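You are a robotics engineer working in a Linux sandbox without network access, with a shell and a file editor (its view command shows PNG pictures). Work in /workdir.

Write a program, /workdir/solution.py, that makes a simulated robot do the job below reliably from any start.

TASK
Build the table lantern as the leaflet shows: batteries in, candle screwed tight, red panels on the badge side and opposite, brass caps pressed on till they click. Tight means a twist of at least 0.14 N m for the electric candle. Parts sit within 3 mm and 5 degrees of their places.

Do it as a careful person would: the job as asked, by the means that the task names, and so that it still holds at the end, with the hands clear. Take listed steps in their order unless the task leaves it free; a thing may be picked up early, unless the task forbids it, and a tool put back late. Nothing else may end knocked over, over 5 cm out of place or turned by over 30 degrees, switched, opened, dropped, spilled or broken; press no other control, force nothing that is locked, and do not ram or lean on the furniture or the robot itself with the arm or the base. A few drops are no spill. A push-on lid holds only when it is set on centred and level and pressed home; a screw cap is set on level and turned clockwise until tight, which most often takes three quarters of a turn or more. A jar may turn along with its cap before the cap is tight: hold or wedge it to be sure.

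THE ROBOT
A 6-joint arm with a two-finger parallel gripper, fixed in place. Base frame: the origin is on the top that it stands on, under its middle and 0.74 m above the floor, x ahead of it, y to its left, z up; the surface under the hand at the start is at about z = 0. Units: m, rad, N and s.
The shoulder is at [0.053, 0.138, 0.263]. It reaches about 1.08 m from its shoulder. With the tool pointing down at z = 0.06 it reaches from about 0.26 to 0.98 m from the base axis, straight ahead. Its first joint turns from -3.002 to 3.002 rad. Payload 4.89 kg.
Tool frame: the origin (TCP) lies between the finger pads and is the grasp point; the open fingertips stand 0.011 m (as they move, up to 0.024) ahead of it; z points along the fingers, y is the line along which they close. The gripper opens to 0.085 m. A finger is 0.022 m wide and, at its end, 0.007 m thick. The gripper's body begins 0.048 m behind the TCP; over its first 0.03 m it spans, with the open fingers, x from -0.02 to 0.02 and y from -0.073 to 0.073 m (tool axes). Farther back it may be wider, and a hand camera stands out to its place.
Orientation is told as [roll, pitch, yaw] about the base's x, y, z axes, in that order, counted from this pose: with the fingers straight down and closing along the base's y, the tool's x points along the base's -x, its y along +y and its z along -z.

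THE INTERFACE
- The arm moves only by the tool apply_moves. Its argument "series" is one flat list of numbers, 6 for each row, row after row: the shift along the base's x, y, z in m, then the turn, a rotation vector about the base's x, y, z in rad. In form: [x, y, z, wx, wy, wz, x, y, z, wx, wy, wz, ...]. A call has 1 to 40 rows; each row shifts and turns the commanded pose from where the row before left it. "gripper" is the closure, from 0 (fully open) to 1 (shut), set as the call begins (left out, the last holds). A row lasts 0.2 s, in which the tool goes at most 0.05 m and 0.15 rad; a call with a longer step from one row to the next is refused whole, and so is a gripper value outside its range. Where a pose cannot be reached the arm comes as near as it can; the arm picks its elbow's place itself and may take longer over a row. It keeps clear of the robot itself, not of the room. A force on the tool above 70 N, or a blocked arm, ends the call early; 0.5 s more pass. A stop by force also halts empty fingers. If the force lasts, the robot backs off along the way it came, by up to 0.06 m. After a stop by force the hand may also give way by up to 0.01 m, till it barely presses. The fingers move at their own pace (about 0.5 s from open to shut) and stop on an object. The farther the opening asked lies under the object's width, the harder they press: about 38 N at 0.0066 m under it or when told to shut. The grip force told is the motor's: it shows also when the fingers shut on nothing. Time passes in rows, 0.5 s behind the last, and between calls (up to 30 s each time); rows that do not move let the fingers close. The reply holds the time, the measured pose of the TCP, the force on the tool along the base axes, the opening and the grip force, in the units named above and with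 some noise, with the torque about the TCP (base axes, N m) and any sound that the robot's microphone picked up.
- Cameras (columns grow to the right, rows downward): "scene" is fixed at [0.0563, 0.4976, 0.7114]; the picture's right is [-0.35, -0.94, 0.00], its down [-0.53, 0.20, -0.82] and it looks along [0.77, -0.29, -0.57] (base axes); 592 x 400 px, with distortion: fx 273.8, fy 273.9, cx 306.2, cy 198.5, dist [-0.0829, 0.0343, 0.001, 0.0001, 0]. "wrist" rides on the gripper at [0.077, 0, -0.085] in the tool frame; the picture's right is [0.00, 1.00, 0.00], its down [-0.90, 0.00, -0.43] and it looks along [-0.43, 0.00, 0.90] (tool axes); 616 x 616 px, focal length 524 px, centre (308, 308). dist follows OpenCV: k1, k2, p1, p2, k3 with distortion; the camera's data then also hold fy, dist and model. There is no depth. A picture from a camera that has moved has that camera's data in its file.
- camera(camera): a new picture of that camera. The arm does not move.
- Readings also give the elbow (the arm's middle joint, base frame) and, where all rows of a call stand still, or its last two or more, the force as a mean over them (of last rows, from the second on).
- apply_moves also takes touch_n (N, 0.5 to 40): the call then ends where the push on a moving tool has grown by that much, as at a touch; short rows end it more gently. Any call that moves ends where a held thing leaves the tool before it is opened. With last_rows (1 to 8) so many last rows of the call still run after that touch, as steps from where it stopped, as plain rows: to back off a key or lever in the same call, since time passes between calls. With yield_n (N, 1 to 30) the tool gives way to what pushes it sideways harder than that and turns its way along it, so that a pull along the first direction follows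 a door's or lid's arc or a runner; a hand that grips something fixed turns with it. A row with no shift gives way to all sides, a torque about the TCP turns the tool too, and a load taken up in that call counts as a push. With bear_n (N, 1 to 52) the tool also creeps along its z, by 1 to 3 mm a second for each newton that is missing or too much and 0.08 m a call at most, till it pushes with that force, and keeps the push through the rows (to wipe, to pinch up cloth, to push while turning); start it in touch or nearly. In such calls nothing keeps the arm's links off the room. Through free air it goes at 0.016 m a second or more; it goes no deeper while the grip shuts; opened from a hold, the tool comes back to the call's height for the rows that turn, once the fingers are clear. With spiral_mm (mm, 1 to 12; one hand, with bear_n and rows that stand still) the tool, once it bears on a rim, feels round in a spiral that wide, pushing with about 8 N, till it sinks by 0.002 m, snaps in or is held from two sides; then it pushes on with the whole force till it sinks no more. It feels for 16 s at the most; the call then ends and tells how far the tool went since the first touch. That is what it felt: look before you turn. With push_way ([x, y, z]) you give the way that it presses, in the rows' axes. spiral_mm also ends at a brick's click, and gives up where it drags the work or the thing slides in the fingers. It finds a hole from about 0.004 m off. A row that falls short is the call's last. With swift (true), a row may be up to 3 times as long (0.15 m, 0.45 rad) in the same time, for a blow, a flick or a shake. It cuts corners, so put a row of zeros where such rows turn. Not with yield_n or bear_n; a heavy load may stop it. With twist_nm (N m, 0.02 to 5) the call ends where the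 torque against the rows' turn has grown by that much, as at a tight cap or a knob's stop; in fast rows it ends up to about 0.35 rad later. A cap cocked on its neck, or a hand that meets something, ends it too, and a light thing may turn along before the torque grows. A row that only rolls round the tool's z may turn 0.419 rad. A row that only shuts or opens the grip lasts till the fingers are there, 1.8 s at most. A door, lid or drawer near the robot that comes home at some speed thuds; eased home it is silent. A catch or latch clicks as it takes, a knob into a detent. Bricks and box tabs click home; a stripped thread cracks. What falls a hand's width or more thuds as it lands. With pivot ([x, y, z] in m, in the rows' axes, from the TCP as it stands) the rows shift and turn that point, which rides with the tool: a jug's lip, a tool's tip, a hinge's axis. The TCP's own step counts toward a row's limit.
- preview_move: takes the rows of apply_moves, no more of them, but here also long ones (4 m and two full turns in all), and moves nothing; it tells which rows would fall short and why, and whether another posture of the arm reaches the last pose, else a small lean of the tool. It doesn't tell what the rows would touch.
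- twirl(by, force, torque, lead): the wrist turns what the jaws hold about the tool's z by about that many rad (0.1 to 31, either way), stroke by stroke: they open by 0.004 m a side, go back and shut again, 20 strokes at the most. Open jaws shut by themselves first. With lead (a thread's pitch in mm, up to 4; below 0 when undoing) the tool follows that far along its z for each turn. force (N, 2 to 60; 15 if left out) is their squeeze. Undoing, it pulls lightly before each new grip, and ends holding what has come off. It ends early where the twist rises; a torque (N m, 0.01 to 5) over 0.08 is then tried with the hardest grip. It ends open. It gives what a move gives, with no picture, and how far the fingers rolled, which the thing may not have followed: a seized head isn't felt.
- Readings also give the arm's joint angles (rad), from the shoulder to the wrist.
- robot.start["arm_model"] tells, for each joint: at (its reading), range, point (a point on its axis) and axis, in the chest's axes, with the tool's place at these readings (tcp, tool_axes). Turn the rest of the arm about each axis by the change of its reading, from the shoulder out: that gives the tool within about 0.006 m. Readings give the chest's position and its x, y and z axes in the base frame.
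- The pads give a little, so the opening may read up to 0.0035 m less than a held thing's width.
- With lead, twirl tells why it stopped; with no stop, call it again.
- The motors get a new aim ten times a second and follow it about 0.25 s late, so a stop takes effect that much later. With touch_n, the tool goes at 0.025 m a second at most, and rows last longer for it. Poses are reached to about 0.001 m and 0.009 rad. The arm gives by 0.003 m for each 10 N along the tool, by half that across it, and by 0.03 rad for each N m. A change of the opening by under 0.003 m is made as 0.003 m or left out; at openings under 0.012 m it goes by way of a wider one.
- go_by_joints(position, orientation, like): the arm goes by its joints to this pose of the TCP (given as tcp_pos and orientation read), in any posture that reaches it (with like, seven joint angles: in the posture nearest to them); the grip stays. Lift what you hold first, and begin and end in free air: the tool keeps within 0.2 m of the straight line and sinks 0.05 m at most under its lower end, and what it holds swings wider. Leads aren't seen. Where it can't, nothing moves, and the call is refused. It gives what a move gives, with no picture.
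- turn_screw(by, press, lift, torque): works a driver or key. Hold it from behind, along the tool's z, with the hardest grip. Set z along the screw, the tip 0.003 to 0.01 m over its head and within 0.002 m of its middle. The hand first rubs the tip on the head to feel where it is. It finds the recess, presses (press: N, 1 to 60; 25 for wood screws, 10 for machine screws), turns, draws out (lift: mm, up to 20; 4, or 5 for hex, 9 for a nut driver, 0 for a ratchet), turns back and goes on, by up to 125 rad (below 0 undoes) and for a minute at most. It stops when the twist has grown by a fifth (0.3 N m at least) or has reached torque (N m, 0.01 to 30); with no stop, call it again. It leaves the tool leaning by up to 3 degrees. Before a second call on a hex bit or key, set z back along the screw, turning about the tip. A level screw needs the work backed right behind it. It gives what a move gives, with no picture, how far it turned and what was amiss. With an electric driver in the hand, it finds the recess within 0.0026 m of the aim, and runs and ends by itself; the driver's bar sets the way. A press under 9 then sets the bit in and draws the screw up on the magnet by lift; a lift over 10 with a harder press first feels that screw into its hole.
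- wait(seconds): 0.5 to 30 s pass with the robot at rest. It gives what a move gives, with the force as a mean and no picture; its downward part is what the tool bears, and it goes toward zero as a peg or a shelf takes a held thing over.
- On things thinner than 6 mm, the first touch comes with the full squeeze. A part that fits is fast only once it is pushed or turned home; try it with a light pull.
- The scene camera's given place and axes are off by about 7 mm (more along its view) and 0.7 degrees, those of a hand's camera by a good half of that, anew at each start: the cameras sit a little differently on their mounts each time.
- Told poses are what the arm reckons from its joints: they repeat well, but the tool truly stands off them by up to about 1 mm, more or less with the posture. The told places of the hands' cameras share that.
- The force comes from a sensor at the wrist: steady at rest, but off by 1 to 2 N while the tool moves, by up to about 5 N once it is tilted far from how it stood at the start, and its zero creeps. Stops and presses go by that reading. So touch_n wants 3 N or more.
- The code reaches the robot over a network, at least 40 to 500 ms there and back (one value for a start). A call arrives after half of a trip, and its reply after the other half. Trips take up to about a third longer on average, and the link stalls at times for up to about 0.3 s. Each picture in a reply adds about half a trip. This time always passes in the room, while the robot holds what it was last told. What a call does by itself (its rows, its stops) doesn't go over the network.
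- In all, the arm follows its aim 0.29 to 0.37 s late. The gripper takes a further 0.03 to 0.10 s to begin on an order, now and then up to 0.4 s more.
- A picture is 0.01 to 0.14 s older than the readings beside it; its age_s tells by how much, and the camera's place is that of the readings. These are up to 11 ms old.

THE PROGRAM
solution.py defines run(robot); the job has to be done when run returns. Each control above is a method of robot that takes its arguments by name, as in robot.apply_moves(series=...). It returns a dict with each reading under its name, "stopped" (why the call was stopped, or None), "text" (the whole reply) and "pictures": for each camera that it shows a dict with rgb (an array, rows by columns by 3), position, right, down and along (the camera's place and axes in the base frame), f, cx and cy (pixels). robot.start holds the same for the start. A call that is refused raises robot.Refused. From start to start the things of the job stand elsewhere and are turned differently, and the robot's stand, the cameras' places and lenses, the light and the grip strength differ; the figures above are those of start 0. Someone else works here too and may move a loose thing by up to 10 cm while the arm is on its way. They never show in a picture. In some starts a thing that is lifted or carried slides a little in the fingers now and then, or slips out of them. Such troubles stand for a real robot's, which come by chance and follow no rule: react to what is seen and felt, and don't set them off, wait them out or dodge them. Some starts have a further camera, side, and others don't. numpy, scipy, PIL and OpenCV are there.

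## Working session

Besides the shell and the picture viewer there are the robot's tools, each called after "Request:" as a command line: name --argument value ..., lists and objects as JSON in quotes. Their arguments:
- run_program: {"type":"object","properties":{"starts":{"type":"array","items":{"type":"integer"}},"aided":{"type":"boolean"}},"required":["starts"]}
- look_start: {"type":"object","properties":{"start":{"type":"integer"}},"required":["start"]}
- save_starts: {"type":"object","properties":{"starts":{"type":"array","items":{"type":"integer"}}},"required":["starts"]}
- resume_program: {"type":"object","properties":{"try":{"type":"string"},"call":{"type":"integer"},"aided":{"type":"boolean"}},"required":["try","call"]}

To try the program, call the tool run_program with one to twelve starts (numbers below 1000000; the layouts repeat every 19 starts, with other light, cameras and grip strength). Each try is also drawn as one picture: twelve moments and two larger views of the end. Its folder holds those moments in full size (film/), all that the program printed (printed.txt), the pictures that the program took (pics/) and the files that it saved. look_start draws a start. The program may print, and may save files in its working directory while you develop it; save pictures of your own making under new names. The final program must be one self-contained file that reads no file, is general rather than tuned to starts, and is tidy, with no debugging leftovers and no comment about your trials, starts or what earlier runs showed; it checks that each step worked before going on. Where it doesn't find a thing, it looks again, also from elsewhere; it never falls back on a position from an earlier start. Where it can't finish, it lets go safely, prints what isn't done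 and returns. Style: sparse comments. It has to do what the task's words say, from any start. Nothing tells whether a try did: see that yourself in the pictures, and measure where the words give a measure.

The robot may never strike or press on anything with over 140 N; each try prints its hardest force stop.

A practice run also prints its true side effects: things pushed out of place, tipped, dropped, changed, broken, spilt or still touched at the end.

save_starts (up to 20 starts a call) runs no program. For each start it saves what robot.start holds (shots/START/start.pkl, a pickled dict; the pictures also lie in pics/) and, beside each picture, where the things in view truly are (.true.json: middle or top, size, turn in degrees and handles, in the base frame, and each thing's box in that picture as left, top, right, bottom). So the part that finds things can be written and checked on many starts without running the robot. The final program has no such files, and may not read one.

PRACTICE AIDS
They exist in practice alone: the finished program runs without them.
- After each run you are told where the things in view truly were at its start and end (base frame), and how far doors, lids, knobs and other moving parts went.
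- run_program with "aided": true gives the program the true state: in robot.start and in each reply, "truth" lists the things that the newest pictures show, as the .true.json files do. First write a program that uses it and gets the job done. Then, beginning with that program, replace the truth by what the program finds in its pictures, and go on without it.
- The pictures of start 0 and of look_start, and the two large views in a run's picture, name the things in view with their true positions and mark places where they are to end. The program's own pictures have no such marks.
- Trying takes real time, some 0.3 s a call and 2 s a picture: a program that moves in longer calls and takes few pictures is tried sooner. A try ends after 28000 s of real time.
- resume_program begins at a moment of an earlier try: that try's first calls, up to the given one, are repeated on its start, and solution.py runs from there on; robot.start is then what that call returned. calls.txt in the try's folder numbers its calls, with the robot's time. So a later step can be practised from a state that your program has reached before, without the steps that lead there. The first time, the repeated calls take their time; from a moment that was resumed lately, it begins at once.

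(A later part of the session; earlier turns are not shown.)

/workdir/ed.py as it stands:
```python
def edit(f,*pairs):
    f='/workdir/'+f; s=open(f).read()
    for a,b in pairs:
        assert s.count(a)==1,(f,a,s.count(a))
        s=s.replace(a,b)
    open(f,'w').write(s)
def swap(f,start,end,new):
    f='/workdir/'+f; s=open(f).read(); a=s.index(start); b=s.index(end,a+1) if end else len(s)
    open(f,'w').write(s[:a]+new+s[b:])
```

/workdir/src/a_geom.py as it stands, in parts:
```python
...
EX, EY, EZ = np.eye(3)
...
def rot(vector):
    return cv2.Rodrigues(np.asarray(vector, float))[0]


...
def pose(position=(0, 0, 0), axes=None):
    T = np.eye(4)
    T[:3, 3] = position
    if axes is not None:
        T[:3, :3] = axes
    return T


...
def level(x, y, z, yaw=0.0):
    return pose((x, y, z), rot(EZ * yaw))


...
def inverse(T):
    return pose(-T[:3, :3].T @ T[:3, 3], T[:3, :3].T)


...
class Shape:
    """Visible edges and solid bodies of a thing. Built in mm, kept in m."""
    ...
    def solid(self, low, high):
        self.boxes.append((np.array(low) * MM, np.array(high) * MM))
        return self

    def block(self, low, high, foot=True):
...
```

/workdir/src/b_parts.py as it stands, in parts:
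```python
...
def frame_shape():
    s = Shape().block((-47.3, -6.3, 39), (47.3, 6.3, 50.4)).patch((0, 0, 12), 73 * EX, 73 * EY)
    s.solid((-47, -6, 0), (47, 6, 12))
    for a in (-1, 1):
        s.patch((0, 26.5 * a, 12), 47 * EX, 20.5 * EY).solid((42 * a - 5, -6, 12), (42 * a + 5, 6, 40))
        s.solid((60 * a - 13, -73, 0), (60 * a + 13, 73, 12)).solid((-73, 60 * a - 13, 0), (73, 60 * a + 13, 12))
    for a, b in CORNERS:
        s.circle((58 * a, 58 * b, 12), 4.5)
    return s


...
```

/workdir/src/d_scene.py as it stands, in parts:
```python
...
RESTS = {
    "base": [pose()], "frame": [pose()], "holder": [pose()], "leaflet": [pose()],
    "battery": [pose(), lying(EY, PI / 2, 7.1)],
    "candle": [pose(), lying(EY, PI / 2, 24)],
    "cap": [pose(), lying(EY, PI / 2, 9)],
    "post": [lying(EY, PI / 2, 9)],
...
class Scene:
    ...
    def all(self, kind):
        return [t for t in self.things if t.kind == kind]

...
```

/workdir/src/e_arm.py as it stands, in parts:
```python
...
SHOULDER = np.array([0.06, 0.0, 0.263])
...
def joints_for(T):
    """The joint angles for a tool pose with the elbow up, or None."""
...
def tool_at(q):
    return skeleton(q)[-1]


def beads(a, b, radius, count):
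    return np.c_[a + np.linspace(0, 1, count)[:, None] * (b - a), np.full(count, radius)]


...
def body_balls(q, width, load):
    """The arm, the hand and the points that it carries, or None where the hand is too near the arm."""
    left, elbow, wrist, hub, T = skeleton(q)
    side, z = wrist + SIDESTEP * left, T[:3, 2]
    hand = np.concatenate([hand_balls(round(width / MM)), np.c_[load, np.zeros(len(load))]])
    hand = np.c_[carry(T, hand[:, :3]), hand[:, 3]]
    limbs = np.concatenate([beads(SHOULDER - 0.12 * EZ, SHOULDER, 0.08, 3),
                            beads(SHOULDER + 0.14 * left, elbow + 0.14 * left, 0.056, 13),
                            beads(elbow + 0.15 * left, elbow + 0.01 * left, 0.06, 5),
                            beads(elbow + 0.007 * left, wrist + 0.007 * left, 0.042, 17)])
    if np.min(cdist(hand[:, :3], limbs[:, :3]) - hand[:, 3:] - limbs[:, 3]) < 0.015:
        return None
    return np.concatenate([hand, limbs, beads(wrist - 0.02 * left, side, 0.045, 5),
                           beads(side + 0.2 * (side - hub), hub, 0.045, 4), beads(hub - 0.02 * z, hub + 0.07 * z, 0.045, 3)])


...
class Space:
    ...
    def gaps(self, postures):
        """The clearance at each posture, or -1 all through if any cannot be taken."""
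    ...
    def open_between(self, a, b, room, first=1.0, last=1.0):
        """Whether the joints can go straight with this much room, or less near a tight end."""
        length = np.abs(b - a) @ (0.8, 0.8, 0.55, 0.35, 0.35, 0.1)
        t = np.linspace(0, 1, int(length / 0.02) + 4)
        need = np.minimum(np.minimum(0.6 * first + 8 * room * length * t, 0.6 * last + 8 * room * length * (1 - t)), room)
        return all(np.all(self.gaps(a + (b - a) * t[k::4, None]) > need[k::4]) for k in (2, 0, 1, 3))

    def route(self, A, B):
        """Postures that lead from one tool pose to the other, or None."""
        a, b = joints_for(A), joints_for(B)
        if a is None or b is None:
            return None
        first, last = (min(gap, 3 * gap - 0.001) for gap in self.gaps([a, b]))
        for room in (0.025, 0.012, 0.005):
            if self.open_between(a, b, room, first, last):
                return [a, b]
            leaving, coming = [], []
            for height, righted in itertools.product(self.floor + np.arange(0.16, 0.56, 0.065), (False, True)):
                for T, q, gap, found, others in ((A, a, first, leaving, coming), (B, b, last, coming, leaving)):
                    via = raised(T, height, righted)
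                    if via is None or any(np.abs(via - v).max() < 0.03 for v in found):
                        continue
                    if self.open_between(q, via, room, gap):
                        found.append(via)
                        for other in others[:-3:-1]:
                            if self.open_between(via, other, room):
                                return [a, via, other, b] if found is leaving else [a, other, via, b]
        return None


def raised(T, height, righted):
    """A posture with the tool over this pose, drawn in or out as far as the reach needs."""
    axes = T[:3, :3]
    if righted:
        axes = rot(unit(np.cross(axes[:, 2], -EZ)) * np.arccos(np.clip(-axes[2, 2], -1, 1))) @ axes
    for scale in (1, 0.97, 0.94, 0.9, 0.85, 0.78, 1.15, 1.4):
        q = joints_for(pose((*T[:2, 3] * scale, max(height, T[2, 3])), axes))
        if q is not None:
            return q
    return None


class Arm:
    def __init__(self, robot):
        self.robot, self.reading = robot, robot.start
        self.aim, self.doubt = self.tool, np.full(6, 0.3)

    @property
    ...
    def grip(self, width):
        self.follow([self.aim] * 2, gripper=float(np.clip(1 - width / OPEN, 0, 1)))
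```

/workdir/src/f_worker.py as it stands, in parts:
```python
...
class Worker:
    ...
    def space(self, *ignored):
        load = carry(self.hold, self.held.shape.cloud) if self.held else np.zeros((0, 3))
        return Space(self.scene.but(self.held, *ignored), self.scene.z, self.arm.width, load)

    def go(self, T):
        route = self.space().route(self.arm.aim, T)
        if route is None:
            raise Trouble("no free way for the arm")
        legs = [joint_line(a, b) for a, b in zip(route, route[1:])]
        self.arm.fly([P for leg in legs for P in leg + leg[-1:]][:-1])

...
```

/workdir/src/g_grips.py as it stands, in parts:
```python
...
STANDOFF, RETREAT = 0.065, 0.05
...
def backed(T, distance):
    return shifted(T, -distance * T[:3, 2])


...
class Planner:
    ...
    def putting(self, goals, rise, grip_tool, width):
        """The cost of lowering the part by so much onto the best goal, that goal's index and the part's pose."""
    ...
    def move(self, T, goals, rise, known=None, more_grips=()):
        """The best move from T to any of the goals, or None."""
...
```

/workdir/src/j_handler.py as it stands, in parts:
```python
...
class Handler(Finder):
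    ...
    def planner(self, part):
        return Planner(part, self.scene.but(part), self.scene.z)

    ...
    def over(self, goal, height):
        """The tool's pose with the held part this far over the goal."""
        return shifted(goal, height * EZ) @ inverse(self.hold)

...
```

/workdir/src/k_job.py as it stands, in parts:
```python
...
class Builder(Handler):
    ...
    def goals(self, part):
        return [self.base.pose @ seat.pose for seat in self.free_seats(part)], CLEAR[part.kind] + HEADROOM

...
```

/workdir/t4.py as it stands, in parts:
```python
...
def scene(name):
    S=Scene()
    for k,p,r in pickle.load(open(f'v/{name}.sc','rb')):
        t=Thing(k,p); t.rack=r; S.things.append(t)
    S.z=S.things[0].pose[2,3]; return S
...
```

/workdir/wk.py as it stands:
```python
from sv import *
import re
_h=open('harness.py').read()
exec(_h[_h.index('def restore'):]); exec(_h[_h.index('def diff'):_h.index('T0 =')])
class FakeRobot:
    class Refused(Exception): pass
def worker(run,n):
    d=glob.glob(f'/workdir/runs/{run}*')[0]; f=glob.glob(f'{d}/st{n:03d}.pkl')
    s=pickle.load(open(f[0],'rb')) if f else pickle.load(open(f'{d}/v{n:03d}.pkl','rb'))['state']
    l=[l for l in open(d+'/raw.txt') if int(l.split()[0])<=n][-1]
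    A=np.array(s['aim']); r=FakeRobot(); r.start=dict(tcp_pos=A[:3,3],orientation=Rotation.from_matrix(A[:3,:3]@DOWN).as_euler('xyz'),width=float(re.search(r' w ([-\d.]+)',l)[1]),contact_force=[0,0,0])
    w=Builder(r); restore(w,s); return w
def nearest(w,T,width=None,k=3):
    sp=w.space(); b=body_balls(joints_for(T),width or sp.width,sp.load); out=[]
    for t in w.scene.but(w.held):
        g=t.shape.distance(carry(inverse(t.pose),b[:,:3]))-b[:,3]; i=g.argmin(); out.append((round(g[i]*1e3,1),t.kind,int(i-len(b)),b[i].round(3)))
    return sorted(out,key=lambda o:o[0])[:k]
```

View /workdir/v/a.png

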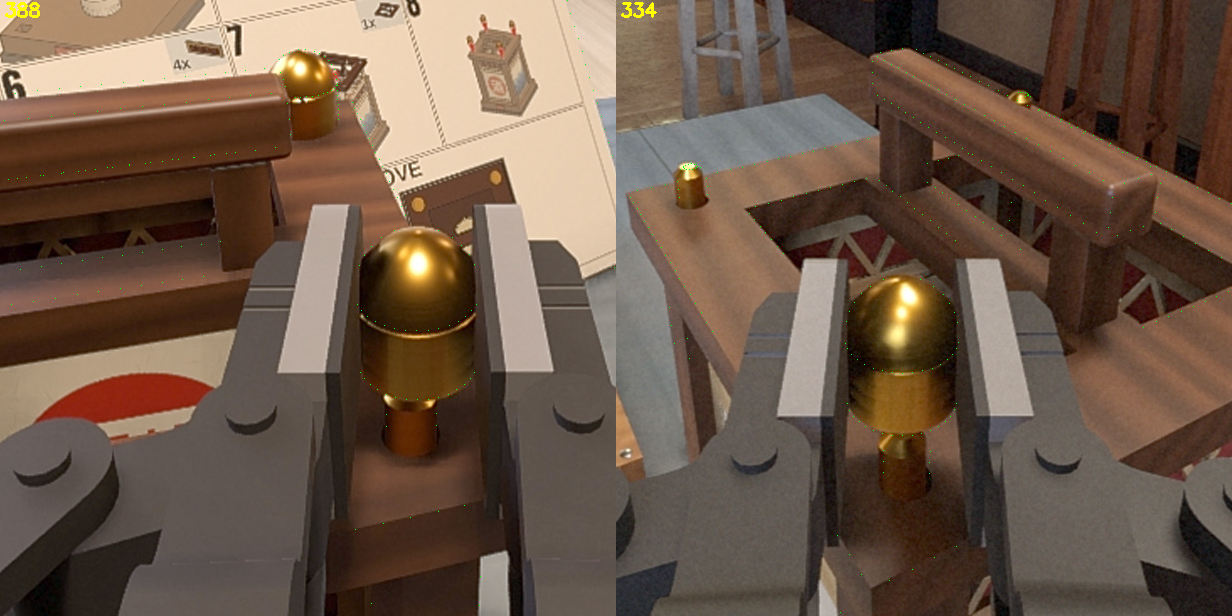

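```bash
cd /workdir && python3 - <<'EOF'
from ed import *
edit('src/b_parts.py',("Shape().block((-47.3, -6.3, 39), (47.3, 6.3, 50.4))","Shape().solid((-48, -7, 39), (48, 7, 51))"))
# arm
edit('src/e_arm.py',("""                            beads(elbow + 0.007 * left, wrist + 0.007 * left, 0.042, 17)])
    if np.min(cdist(hand[:, :3], limbs[:, :3]) - hand[:, 3:] - limbs[:, 3]) < 0.015:
        return None
    return np.concatenate([hand, limbs, beads(wrist - 0.02 * left, side, 0.045, 5),
""","""                            beads(elbow + 0.007 * left, wrist + 0.007 * left, 0.046, 17)])
    if np.min(cdist(hand[:, :3], limbs[:, :3]) - hand[:, 3:] - limbs[:, 3]) < 0.011:
        return None
    return np.concatenate([hand, limbs, [(*wrist, 0.061), (*(SHOULDER + 0.14 * left), 0.08)],
                           beads(wrist - 0.02 * left, side, 0.047, 5),
"""),("elbow + 0.14 * left, 0.056, 13","elbow + 0.14 * left, 0.07, 13"),("elbow + 0.01 * left, 0.06, 5","elbow + 0.01 * left, 0.068, 5"))
swap('src/e_arm.py',"    def route(self, A, B):","def raised(",'''    def route(self, A, B):
        """Postures that lead from one tool pose to the other, straight or up and over, or None."""
        a, b = joints_for(A), joints_for(B)
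        if a is None or b is None:
            return None
        first, last = self.gaps([a, b])
        for room in (0.025, 0.012, 0.005):
            if self.open_between(a, b, room, first, last):
                return [a, b]
            leaving, coming = [], []
            for height, righted in itertools.product(self.floor + np.arange(0.16, 0.56, 0.065), (False, True)):
                for T, q, gap, found, others in ((A, a, first, leaving, coming), (B, b, last, coming, leaving)):
                    via = raised(T, height, righted)
                    if via is None or any(np.abs(via - v).max() < 0.03 for v in found):
                        continue
                    if self.open_between(q, via, room, gap):
                        found.append(via)
                        for other in others[:-3:-1]:
                            if self.open_between(via, other, room):
                                return [a, via, other, b] if found is leaving else [a, other, via, b]
        return None

    def way_out(self, T):
        """Postures that wind from a hemmed-in pose up into open air, found by a random tree, or None."""
        chance, ways = np.random.default_rng(0), [(T, [joints_for(T)])]
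        for _ in range(1500 if joints_for(T) is not None else 0):
            A, way = ways[min(int(chance.exponential(0.2 * len(ways))), len(ways) - 1)]
            gap = self.gaps(way[-1:])[0]
            if A[2, 3] > self.floor + 0.36 and gap > 0.025:
                return way
            B = pose(A[:3, 3] + 0.01 * (EZ - A[:3, 2]) + chance.normal(0, 0.015, 3), rot(chance.normal(0, 0.08, 3)) @ A[:3, :3])
            q = joints_for(B)
            if q is not None and self.open_between(way[-1], q, 0.006, gap):
                direct = len(way) > 1 and self.open_between(way[-2], q, 0.006, self.gaps(way[-2:-1])[0])
                ways.append((B, (way[:-1] if direct else way) + [q]))
                ways.sort(key=lambda w: -w[0][2, 3])
        return None

    def winding_route(self, A, B):
        out, home = self.way_out(A), self.way_out(B)
        across = out and home and self.route(tool_at(out[-1]), tool_at(home[-1]))
        return across and out[:-1] + across + home[-2::-1]


''')
edit('src/e_arm.py',("""        need = np.minimum(np.minimum(0.6 * first + 8 * room * length * t, 0.6 * last + 8 * room * length * (1 - t)), room)
""","""        first, last = (0.6 * min(gap, 3 * gap - 0.001) for gap in (first, last))
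        need = np.minimum(np.minimum(first + 8 * room * length * t, last + 8 * room * length * (1 - t)), room)
"""))
edit('src/f_worker.py',("""        route = self.space().route(self.arm.aim, T)
""","""        space = self.space()
        route = space.route(self.arm.aim, T) or space.winding_route(self.arm.aim, T)
"""))
EOF
cat > t14.py <<'EOF'
from wk import *
w=worker('025_start44',105)
p=w.planner(w.held); place=level(.5225,-.35,w.scene.z)@RESTS['candle'][1]; _,k,g=p.putting([place],.03,inverse(w.hold),w.held_width)
if g is not None:
    T=w.over(g,.03); t=time.time(); print(w.space().route(w.arm.aim,T),time.time()-t); print(np.array(w.space().winding_route(w.arm.aim,T)),time.time()-t)
t=time.time(); print(np.array(w.space().way_out(w.arm.aim)),time.time()-t)
w=worker('025_start42',422); c=min(w.scene.all('cap'),key=lambda t:np.linalg.norm(t.centre-(.601,-.295,.03))); m=w.planner(c).move(c.pose,*w.goals(c)); T=backed(m.start@m.grip.tool,STANDOFF)
t=time.time(); print(w.space().route(w.arm.aim,T),time.time()-t); print(np.array(w.space().winding_route(w.arm.aim,T)),time.time()-t)
EOF
python3 t14.py; cat t7.py; python3 sv.py 025_start42 $(ls runs/025_start42/v3[34]*.pkl runs/025_start42/v35[0-3].pkl | sed 's/.*v\([0-9]*\).pkl/\1/' | sed -n '1p;2p;8p;9p') -o
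```

```text
None 2.573505163192749
[[-0.3378  0.4006  2.4005  3.0823  1.6767  1.9216]
 [-0.454   0.0165  2.425   2.6625  1.5196  1.7038]
 [-0.9078 -0.4471  2.147   1.7023  1.0451  1.2695]
 [-0.7017  0.2255  1.4922  1.7371  1.737   2.8076]
 [-0.7346  0.5986  1.9369  2.7405  1.7914  2.3841]] 9.083476066589355
[[-0.3378  0.4006  2.4005  3.0823  1.6767  1.9216]
 [-0.454   0.0165  2.425   2.6625  1.5196  1.7038]
 [-0.9078 -0.4471  2.147   1.7023  1.0451  1.2695]] 3.2321274280548096
None 0.6398830413818359
[[-0.5862  0.6693  1.0737  1.743   1.5708  2.4442]
 [-0.6375  0.6525  0.8365  1.3968  1.4982  2.2554]
 [-0.4906  0.4     1.21    1.2639  1.9499  2.2993]
 [-0.4618  0.4363  1.5855  1.9206  1.9886  2.0913]
 [-0.4051  0.915   1.2071  1.5952  2.1627  2.377 ]] 3.1570966243743896
from t4 import *
def synth(seed):
    rng=np.random.default_rng(seed); U=rng.uniform
    src=scene(['006_start22','005_start12','005_start17','005_start4'][seed%4]); S=Scene(); S.z=z=src.z
    fixed=[t for t in src.things if 'rack' in t.kind or t.kind in('post','panel','strip','holder')]
    def add(kind,gen,margin):
        while True:
            t=Thing(kind,gen()); c=carry(t.pose,t.shape.cloud)
            if all(o.shape.distance(carry(inverse(o.pose),c)).min()>margin and t.shape.distance(carry(inverse(t.pose)@o.pose,o.shape.cloud)).min()>margin for o in S.things+fixed): S.things.append(t); return
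    add('base',lambda:level(U(.55,.84),U(-.4,-.26),z,U(0,6.28)),.003)
    add('leaflet',lambda:level(U(.435,.48),U(-.45,-.17),z,np.radians(U(80,104))),.004)
    add('frame',lambda:level(U(.66,.8),U(-.04,.14),z,U(0,6.28)),.005)
    for k,r,n in (('candle',1,1),('battery',0,2),('cap',1,4)):
        for _ in range(n): add(k,lambda:level(U(.48,.89),U(-.44,.15),z,U(0,6.28))@RESTS[k][r],.005)
    S.things+=fixed; return S
def job(S,o):
    base=S.things[0]; t0=time.time()
    T=roomy_place(base,S.but(base),S.z)
    if max(apart(T,base.pose))>1e-3: o+=f' (B{desc(inverse(base.pose)@T)[:-9]})'; base.pose=T
    free=list(SEATS); worst=0
    walls=lantern(base.pose,'post','panel','strip','frame'); G=[t.pose for t in lantern(base.pose,'cap')]
    for p in S.all('cap'):
        if not Planner(p,[t for t in S.things if all(s.kind!=t.kind for s in SEATS)]+walls,S.z).can_take():
            T,m=Planner(p,S.but(p),S.z).detour(G,.039,walls); o+=f' early({m.cost if m else np.inf:.1f})'
            if m: p.pose=T
    while free:
        kind=free[0].kind; seats=sorted([s for s in free if s.kind==kind],key=lambda s:-np.hypot(*(base.pose@s.pose)[:2,3]))
        parts=sorted([t for t in S.all(kind) if t.seat is None],key=lambda t:-np.hypot(*t.pose[:2,3])); rise=seats[0].entry+.03
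        def ok(p): return [s for s in seats if kind!='panel' or SEATS.index(s)%2==S.things.index(p)%2]
        t1=time.time(); m=None
        for mode in range(3):
            for p in parts:
                pl=Planner(p,S.but(p),S.z); G=[base.pose@s.pose for s in ok(p)]
                if mode==1:
                    T,m=pl.detour(G,rise)
                    if not m: continue
                    o+=f' {kind}(D{m.cost:.1f})'; p.pose=T
                if mode==2:
                    if not S.all('leaflet'): continue
                    L=S.all('leaflet')[0]; T=pl.leaflet_aside(L,G,rise)
                    if T is None: continue
                    o+=f' {kind}(L{desc(inverse(L.pose)@T)[:-9]})'; L.pose=T
                m=pl.move(p.pose,G,rise)
                if m: break
            if m: break
        if not m: o+=f' {kind} FAIL{np.round(p.centre[:2],2)}'; k=0; pickle.dump(([(t.kind,t.pose,t.rack) for t in S.things],S.things.index(p),G,rise),open(f'v/fail_{o.split()[0]}.pk','wb'))
        else: k=pl.putting(G,rise,m.grip.tool,m.grip.width)[1]; o+=f' {kind}{m.cost:.1f}'*int(m.cost>1)
        s=ok(p)[k]; p.pose,p.seat=base.pose@s.pose,s; free.remove(s); worst=max(worst,time.time()-t1)
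    print(o,f'{time.time()-t0:.0f}s/{worst:.0f}',flush=True)
if __name__=='__main__':
    if len(sys.argv)==1:
        for f in sorted(glob.glob('v/*.sc')): job(scene(f[2:-3]),f[6:-3])
    else:
        for s in range(int(sys.argv[1]),int(sys.argv[2])): job(synth(s),str(s))
```

View /workdir/v/a.png

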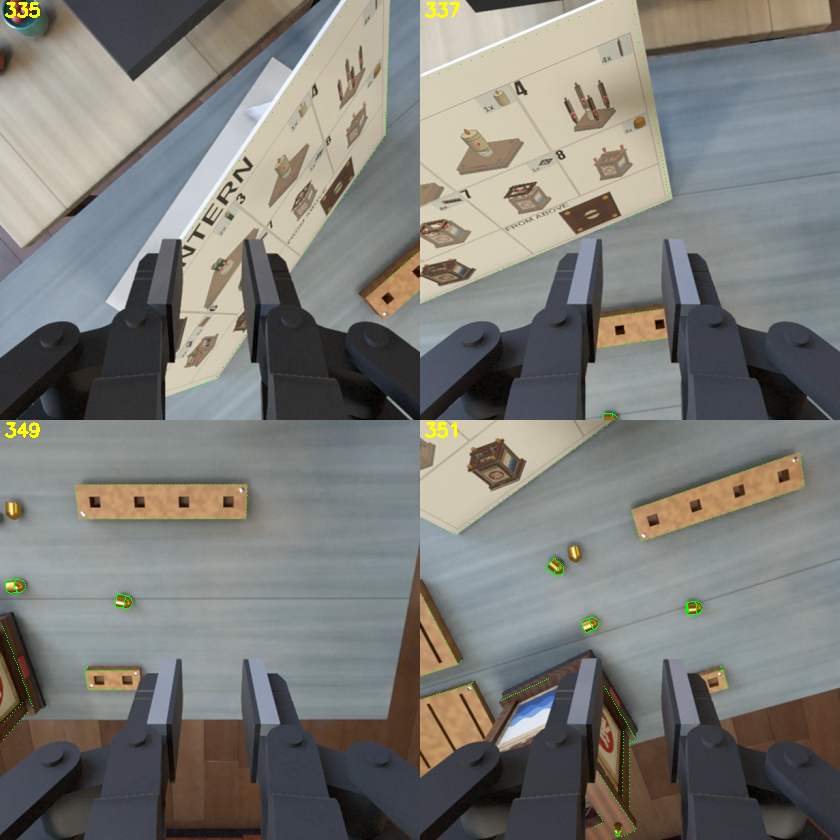

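```bash
cd /workdir && wc -l src/*.py && cat src/a_geom.py src/b_parts.py
```

```text
  211 src/a_geom.py
  135 src/b_parts.py
  269 src/c_vision.py
  209 src/d_scene.py
  269 src/e_arm.py
   75 src/f_worker.py
  229 src/g_grips.py
   54 src/h_seats.py
  187 src/i_finder.py
  272 src/j_handler.py
  130 src/k_job.py
 2040 total
"""Builds the table lantern, finding every part with the wrist camera."""
import collections
import copy
import functools
import itertools

import cv2
import numpy as np
from scipy import fft
from scipy.spatial.distance import cdist
from scipy.spatial.transform import Rotation

PI = np.pi
MM = 1e-3
EX, EY, EZ = np.eye(3)
DOWN = np.diag([-1.0, 1.0, -1.0])


# ---------------------------------------------------------------- poses

def rot(vector):
    return cv2.Rodrigues(np.asarray(vector, float))[0]


def rotvec(matrix):
    return Rotation.from_matrix(matrix).as_rotvec()


def pose(position=(0, 0, 0), axes=None):
    T = np.eye(4)
    T[:3, 3] = position
    if axes is not None:
        T[:3, :3] = axes
    return T


def turned(axis, angle):
    return pose(axes=rot(axis * angle))


def level(x, y, z, yaw=0.0):
    return pose((x, y, z), rot(EZ * yaw))


def shifted(T, by):
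    return pose(T[:3, 3] + by, T[:3, :3])


def inverse(T):
    return pose(-T[:3, :3].T @ T[:3, 3], T[:3, :3].T)


def carry(T, points):
    return np.asarray(points) @ T[:3, :3].T + T[:3, 3]


def unit(v):
    return v / np.maximum(np.linalg.norm(v, axis=-1, keepdims=True), 1e-12)


def heading(v):
    return np.arctan2(v[1], v[0])


def wrap(angle, period=2 * PI):
    return (angle + period / 2) % period - period / 2


def apart(A, B):
    """Distance and angle between two poses."""
    cosine = (np.sum(A[:3, :3] * B[:3, :3]) - 1) / 2
    return np.linalg.norm(A[:3, 3] - B[:3, 3]), np.arccos(np.clip(cosine, -1, 1))


def between(A, B, steps):
    turn = rotvec(B[:3, :3] @ A[:3, :3].T)
    return [pose(A[:3, 3] + (B[:3, 3] - A[:3, 3]) * t, rot(turn * t) @ A[:3, :3])
            for t in np.arange(1, steps + 1) / steps]


# ---------------------------------------------------------------- shapes

class Shape:
    """Visible edges and solid bodies of a thing. Built in mm, kept in m."""

    def __init__(self, spacing=4.0, berth=0.0, least=2):
        self.spacing, self.least = spacing, least
        self.berth = berth * MM
        self.edges = np.zeros((0, 4, 3))
        self.rings = np.zeros((0, 3))
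        self.boxes = []
        self.drums = []

    def _add(self, points, tangents, face, other):
        rows = np.stack(np.broadcast_arrays(points * MM, tangents, face, other), axis=1)
        self.edges = np.concatenate([self.edges, rows])

    def _marks(self, length, least):
        n = max(least, int(length / self.spacing + 0.37))
        return (np.arange(n) + 0.75) / (n + 0.5)

    def line(self, a, b, face, other=None):
        a, b = np.array(a, float), np.array(b, float)
        t = self._marks(np.linalg.norm(b - a), self.least)[:, None]
        self._add(a + (b - a) * t, unit(b - a), face, face if other is None else other)
        return self

    def patch(self, centre, u, v):
        """A rectangle with half sides u and v, seen from the side of u x v."""
        c, u, v = (np.array(a, float) for a in (centre, u, v))
        corners = [c - u - v, c + u - v, c + u + v, c - u + v]
        for k in range(4):
            self.line(corners[k - 1], corners[k], unit(np.cross(u, v)))
        return self

    def circle(self, centre, radius, face=1, rim=False):
        n = max(14, int(2 * PI * radius / self.spacing))
        a = np.arange(n) * 2 * PI / n
        out = np.c_[np.cos(a), np.sin(a), 0 * a]
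        self._add(centre + radius * out, np.cross(EZ, out), EZ * face, out if rim else EZ * face)
        return self

    def solid(self, low, high):
        self.boxes.append((np.array(low) * MM, np.array(high) * MM))
        return self

    def block(self, low, high, foot=True):
        ends = np.array([low, high], float)
        for k, s, t in itertools.product(range(3), (0, 1), (0, 1)):
            i, j = (k + 1) % 3, (k + 2) % 3
            a, b = ends.copy()
            a[i] = b[i] = ends[s, i]
            a[j] = b[j] = ends[t, j]
            if foot or b[2] > low[2]:
                self.line(a, b, np.eye(3)[i] * (2 * s - 1), np.eye(3)[j] * (2 * t - 1))
        return self.solid(low, high)

    def lathe(self, profile):
        """The outline of a body turned about z, from (z, radius) pairs."""
        for (z0, r0), (z1, r1) in zip(profile, profile[1:]):
            t = self._marks(np.hypot(z1 - z0, r1 - r0), 1)
            rows = np.c_[(z0 + (z1 - z0) * t) * MM, (r0 + (r1 - r0) * t) * MM, 0 * t + (r1 - r0) / (z1 - z0)]
            self.rings = np.concatenate([self.rings, rows])
        return self

    def drum(self, z0, z1, radius):
        self.drums.append((z0 * MM, z1 * MM, radius * MM))
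        return self

    def outline(self, eye):
        """Edge points, their tangents and whether they face the eye."""
        points, tangents = self.edges[:, 0], self.edges[:, 1]
        sight = unit(eye - points)
        a, b = (np.sum(sight * self.edges[:, k], axis=1) for k in (2, 3))
        parts = [(points, tangents, np.maximum(a, b) > 0.06)]
        z, r, slope = self.rings.T
        cosine = (r + slope * (eye[2] - z)) / max(np.hypot(eye[0], eye[1]), 1e-6)
        for side in (-1, 1):
            angle = heading(eye) + side * np.arccos(np.clip(cosine, -1, 1))
            rim = np.c_[r * np.cos(angle), r * np.sin(angle), z]
            normal = np.c_[np.cos(angle), np.sin(angle), -slope]
            parts.append((rim, unit(np.cross(eye - rim, normal)), np.abs(cosine) < 0.98))
        return [np.concatenate(p) for p in zip(*parts)]

    def hides(self, eye, points, grow):
        """Which points lie behind the bodies, each grown by that much."""
        ray = points - eye
        ray = np.where(np.abs(ray) < 1e-9, 1e-9, ray)
        hidden = np.zeros(len(points), bool)
        for low, high in self.boxes:
            a, b = (low - grow - eye) / ray, (high + grow - eye) / ray
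            enter, leave = np.minimum(a, b).max(1), np.maximum(a, b).min(1)
            hidden |= (enter < leave) & (enter < 1) & (leave > 0)
        for z0, z1, radius in self.drums:
            a, b = (z0 - grow - eye[2]) / ray[:, 2], (z1 + grow - eye[2]) / ray[:, 2]
            square = np.sum(ray[:, :2] ** 2, axis=1)
            middle = -(ray[:, :2] @ eye[:2]) / square
            half = np.sqrt(np.maximum(middle ** 2 - (eye[:2] @ eye[:2] - (radius + grow) ** 2) / square, 0))
            enter = np.maximum(np.minimum(a, b), middle - half)
            leave = np.minimum(np.maximum(a, b), middle + half)
            hidden |= (enter < leave) & (enter < 1) & (leave > 0)
        return hidden

    def distance(self, points):
        """Signed distance of points from the bodies."""
        gaps = [np.maximum(low - points, points - high) for low, high in self.boxes]
        for z0, z1, radius in self.drums:
            gaps.append(np.c_[np.hypot(points[:, 0], points[:, 1]) - radius,
                              np.maximum(z0 - points[:, 2], points[:, 2] - z1)])
        each = [np.linalg.norm(np.maximum(g, 0), axis=1) + np.minimum(g.max(1), 0) for g in gaps]
        return np.min(each, axis=0) - self.berth

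    def bounds(self):
        ends = [e for box in self.boxes for e in box]
        ends += [e for z0, z1, r in self.drums for e in ((-r, -r, z0), (r, r, z1))]
        return np.min(ends, axis=0), np.max(ends, axis=0)

    def radius(self):
        return np.linalg.norm(self.bounds[1] - self.bounds[0]) / 2

    def cloud(self):
        """Points spread over the bodies."""
        points = []
        for low, high in self.boxes:
            points += itertools.product(*[np.linspace(a, b, 2 + int((b - a) / 0.018)) for a, b in zip(low, high)])
        for z0, z1, r in self.drums:
            points += [(r * np.cos(a), r * np.sin(a), z) for a in np.arange(8) * PI / 4 for z in np.linspace(z0, z1, 3)]
        return np.array(points)


CORNERS = ((-1, -1), (1, -1), (1, 1), (-1, 1))


def base_shape():
    s = Shape(3.5).patch((0, 0, 35), 75 * EX, 75 * EY).solid((-75, -75, 0), (75, 75, 35))
    s.solid((-78, -78, 0), (78, 78, 10)).circle((0, 0, 55), 19.65).drum(35, 55, 19.5)
    for a, b in CORNERS:
        s.patch((58 * a, 58 * b, 35), 6.05 * EX, 6.05 * EY)
    for a in (-1, 1):
        s.patch((8.35 * a, 0, 55), 7.27 * EX, 7.27 * EY)
    return s


def frame_shape():
    s = Shape().solid((-48, -7, 39), (48, 7, 51)).patch((0, 0, 12), 73 * EX, 73 * EY)
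    s.solid((-47, -6, 0), (47, 6, 12))
    for a in (-1, 1):
        s.patch((0, 26.5 * a, 12), 47 * EX, 20.5 * EY).solid((42 * a - 5, -6, 12), (42 * a + 5, 6, 40))
        s.solid((60 * a - 13, -73, 0), (60 * a + 13, 73, 12)).solid((-73, 60 * a - 13, 0), (73, 60 * a + 13, 12))
    for a, b in CORNERS:
        s.circle((58 * a, 58 * b, 12), 4.5)
    return s


def post_shape():
    """The grooves open toward +x and +y."""
    s = Shape(2.5).lathe([(171, 3.9), (191.8, 3.9), (194, 1.9)]).circle((0, 0, 194), 1.9)
    s.drum(171, 191.8, 3.9).drum(171, 194, 1.9).block((-5.8, -5.8, 0), (5.8, 5.8, 21))
    g = 2.75
    section = [(-9, -9), (9, -9), (9, -g), (4, -g), (4, g), (9, g), (9, 9), (g, 9), (g, 4), (-g, 4), (-g, 9), (-9, 9)]
    for k, corner in enumerate(section):
        s.line((*section[k - 1], 171), (*corner, 171), EZ)
    s.spacing = 7
    for a, b in CORNERS:
        s.line((9 * a, 9 * b, 21), (9 * a, 9 * b, 171), a * EX, b * EY)
    for a in (-g, g):
        s.line((9, a, 21), (9, a, 171), EX).line((a, 9, 21), (a, 9, 171), EY)
    return s.solid((-9, -9, 21), (9, 9, 171))


def candle_shape():
    s = Shape(3).lathe([(0, 24), (68.5, 24)]).lathe([(70, 3), (78, 5.6), (94.5, 0.7)])
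    s.circle((0, 0, 0), 24, -1, True).circle((0, 0, 0), 20, -1).circle((0, 0, 70), 23, 1, True)
    return s.drum(0, 68.5, 24).drum(0, 70, 22.5).drum(70, 86, 3).drum(70, 95, 0.6)


def cap_shape():
    dome = [(12.2 + 8.9 * np.sin(a), 8.9 * np.cos(a)) for a in np.linspace(0, 1.55, 12)]
    s = Shape(1.5).lathe([(0, 8.9)] + dome).circle((0, 0, 0), 8.9, -1, True).circle((0, 0, 0), 4, -1)
    return s.circle((0, 0, 12), 8.9, 0, True).drum(0, 13, 8.9).drum(0, 18, 6.5).drum(0, 20.7, 2.5)


def battery_shape():
    s = Shape(1.6).lathe([(0, 6.95), (48.6, 6.85)]).circle((0, 0, 0), 6.9, -1, True).circle((0, 0, 34.8), 6.85, 0, True)
    s.circle((0, 0, 48.9), 6.55, 1, True).circle((0, 0, 50.1), 2.4, 1, True)
    return s.drum(0, 48.9, 6.85).drum(0, 50.3, 2.5)


def leaflet_shape():
    """The sheet leans back from its lower edge on the x axis toward +y."""
    low, high = np.array([0, 0, 5]), np.array([0, 149, 264])
    s = Shape(8, berth=4).patch((low + high) / 2, 210 * EX, (high - low) / 2)
    s.line(high - 210 * EX, high + 210 * EX, EZ)
    for t in np.arange(1, 11) / 10:
        s.solid((-209, 149 * t + 1, 0), (209, 175 if t < 0.15 else 153, 4 + 259 * t))
    return s


def slab(length, width, height, spacing=4.0, foot=True):
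    return Shape(spacing, least=9 if foot else 2).block((-length / 2, -width / 2, 0), (length / 2, width / 2, height), foot)


SHAPES = {
    "base": base_shape(), "frame": frame_shape(), "post": post_shape(), "candle": candle_shape(),
    "cap": cap_shape(), "battery": battery_shape(), "leaflet": leaflet_shape(),
    "panel": slab(107, 5, 112), "strip": slab(107, 5, 37, 3),
    "post rack": slab(210, 40, 26, 5, False), "panel rack": slab(210, 128, 18, 5, False),
    "strip rack": slab(210, 128, 14, 5, False), "holder": slab(80, 32, 16, 4, False),
}


class Assembly(Shape):
    """Shapes at their seats, as one."""

    def __init__(self, members):
        super().__init__()
        self.members = [(shape, seat, inverse(seat)) for shape, seat in members]
        self.bounds = members[0][0].bounds

    def outline(self, eye):
        parts = []
        for shape, seat, back in self.members:
            points, tangents, facing = shape.outline(carry(back, eye))
            parts.append((carry(seat, points), tangents @ seat[:3, :3].T, facing))
        return [np.concatenate(p) for p in zip(*parts)]

    def hides(self, eye, points, grow):
        return np.any([shape.hides(carry(back, eye), carry(back, points), grow) for shape, _, back in self.members], 0)


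class Thing:
    def __init__(self, kind, place):
        self.kind, self.shape, self.pose = kind, SHAPES[kind], place
        self.seat = None
        self.red = self.secured = False

    @property
    def racked(self):
        return self.kind in ("post", "panel", "strip") and self.upright

    @property
    def centre(self):
        return carry(self.pose, np.mean(self.shape.bounds, axis=0))

    @property
    def upright(self):
        return self.pose[2, 2] > 0.9


def fingertip(width):
    """How far the fingertips stand ahead of the TCP at this opening."""
    return np.sqrt(0.057 ** 2 - (width / 2 - 0.0061) ** 2) - 0.0327


@functools.cache
def hand_shape(width):
    """What the fingers hide from the camera at an opening given in mm."""
    s, tip = Shape(), fingertip(width * MM) / MM
    for side in (-1, 1):
        for x, inner, outer, back, front in ((11, 1, 7, 38, 0), (12, 3, 14, 45, 7), (19, 1, 32, 90, 40)):
            y = sorted((side * (width / 2 + inner), side * (width / 2 + outer)))
            s.solid((-x, y[0], tip - back), (x, y[1], tip - front))
    return s
```

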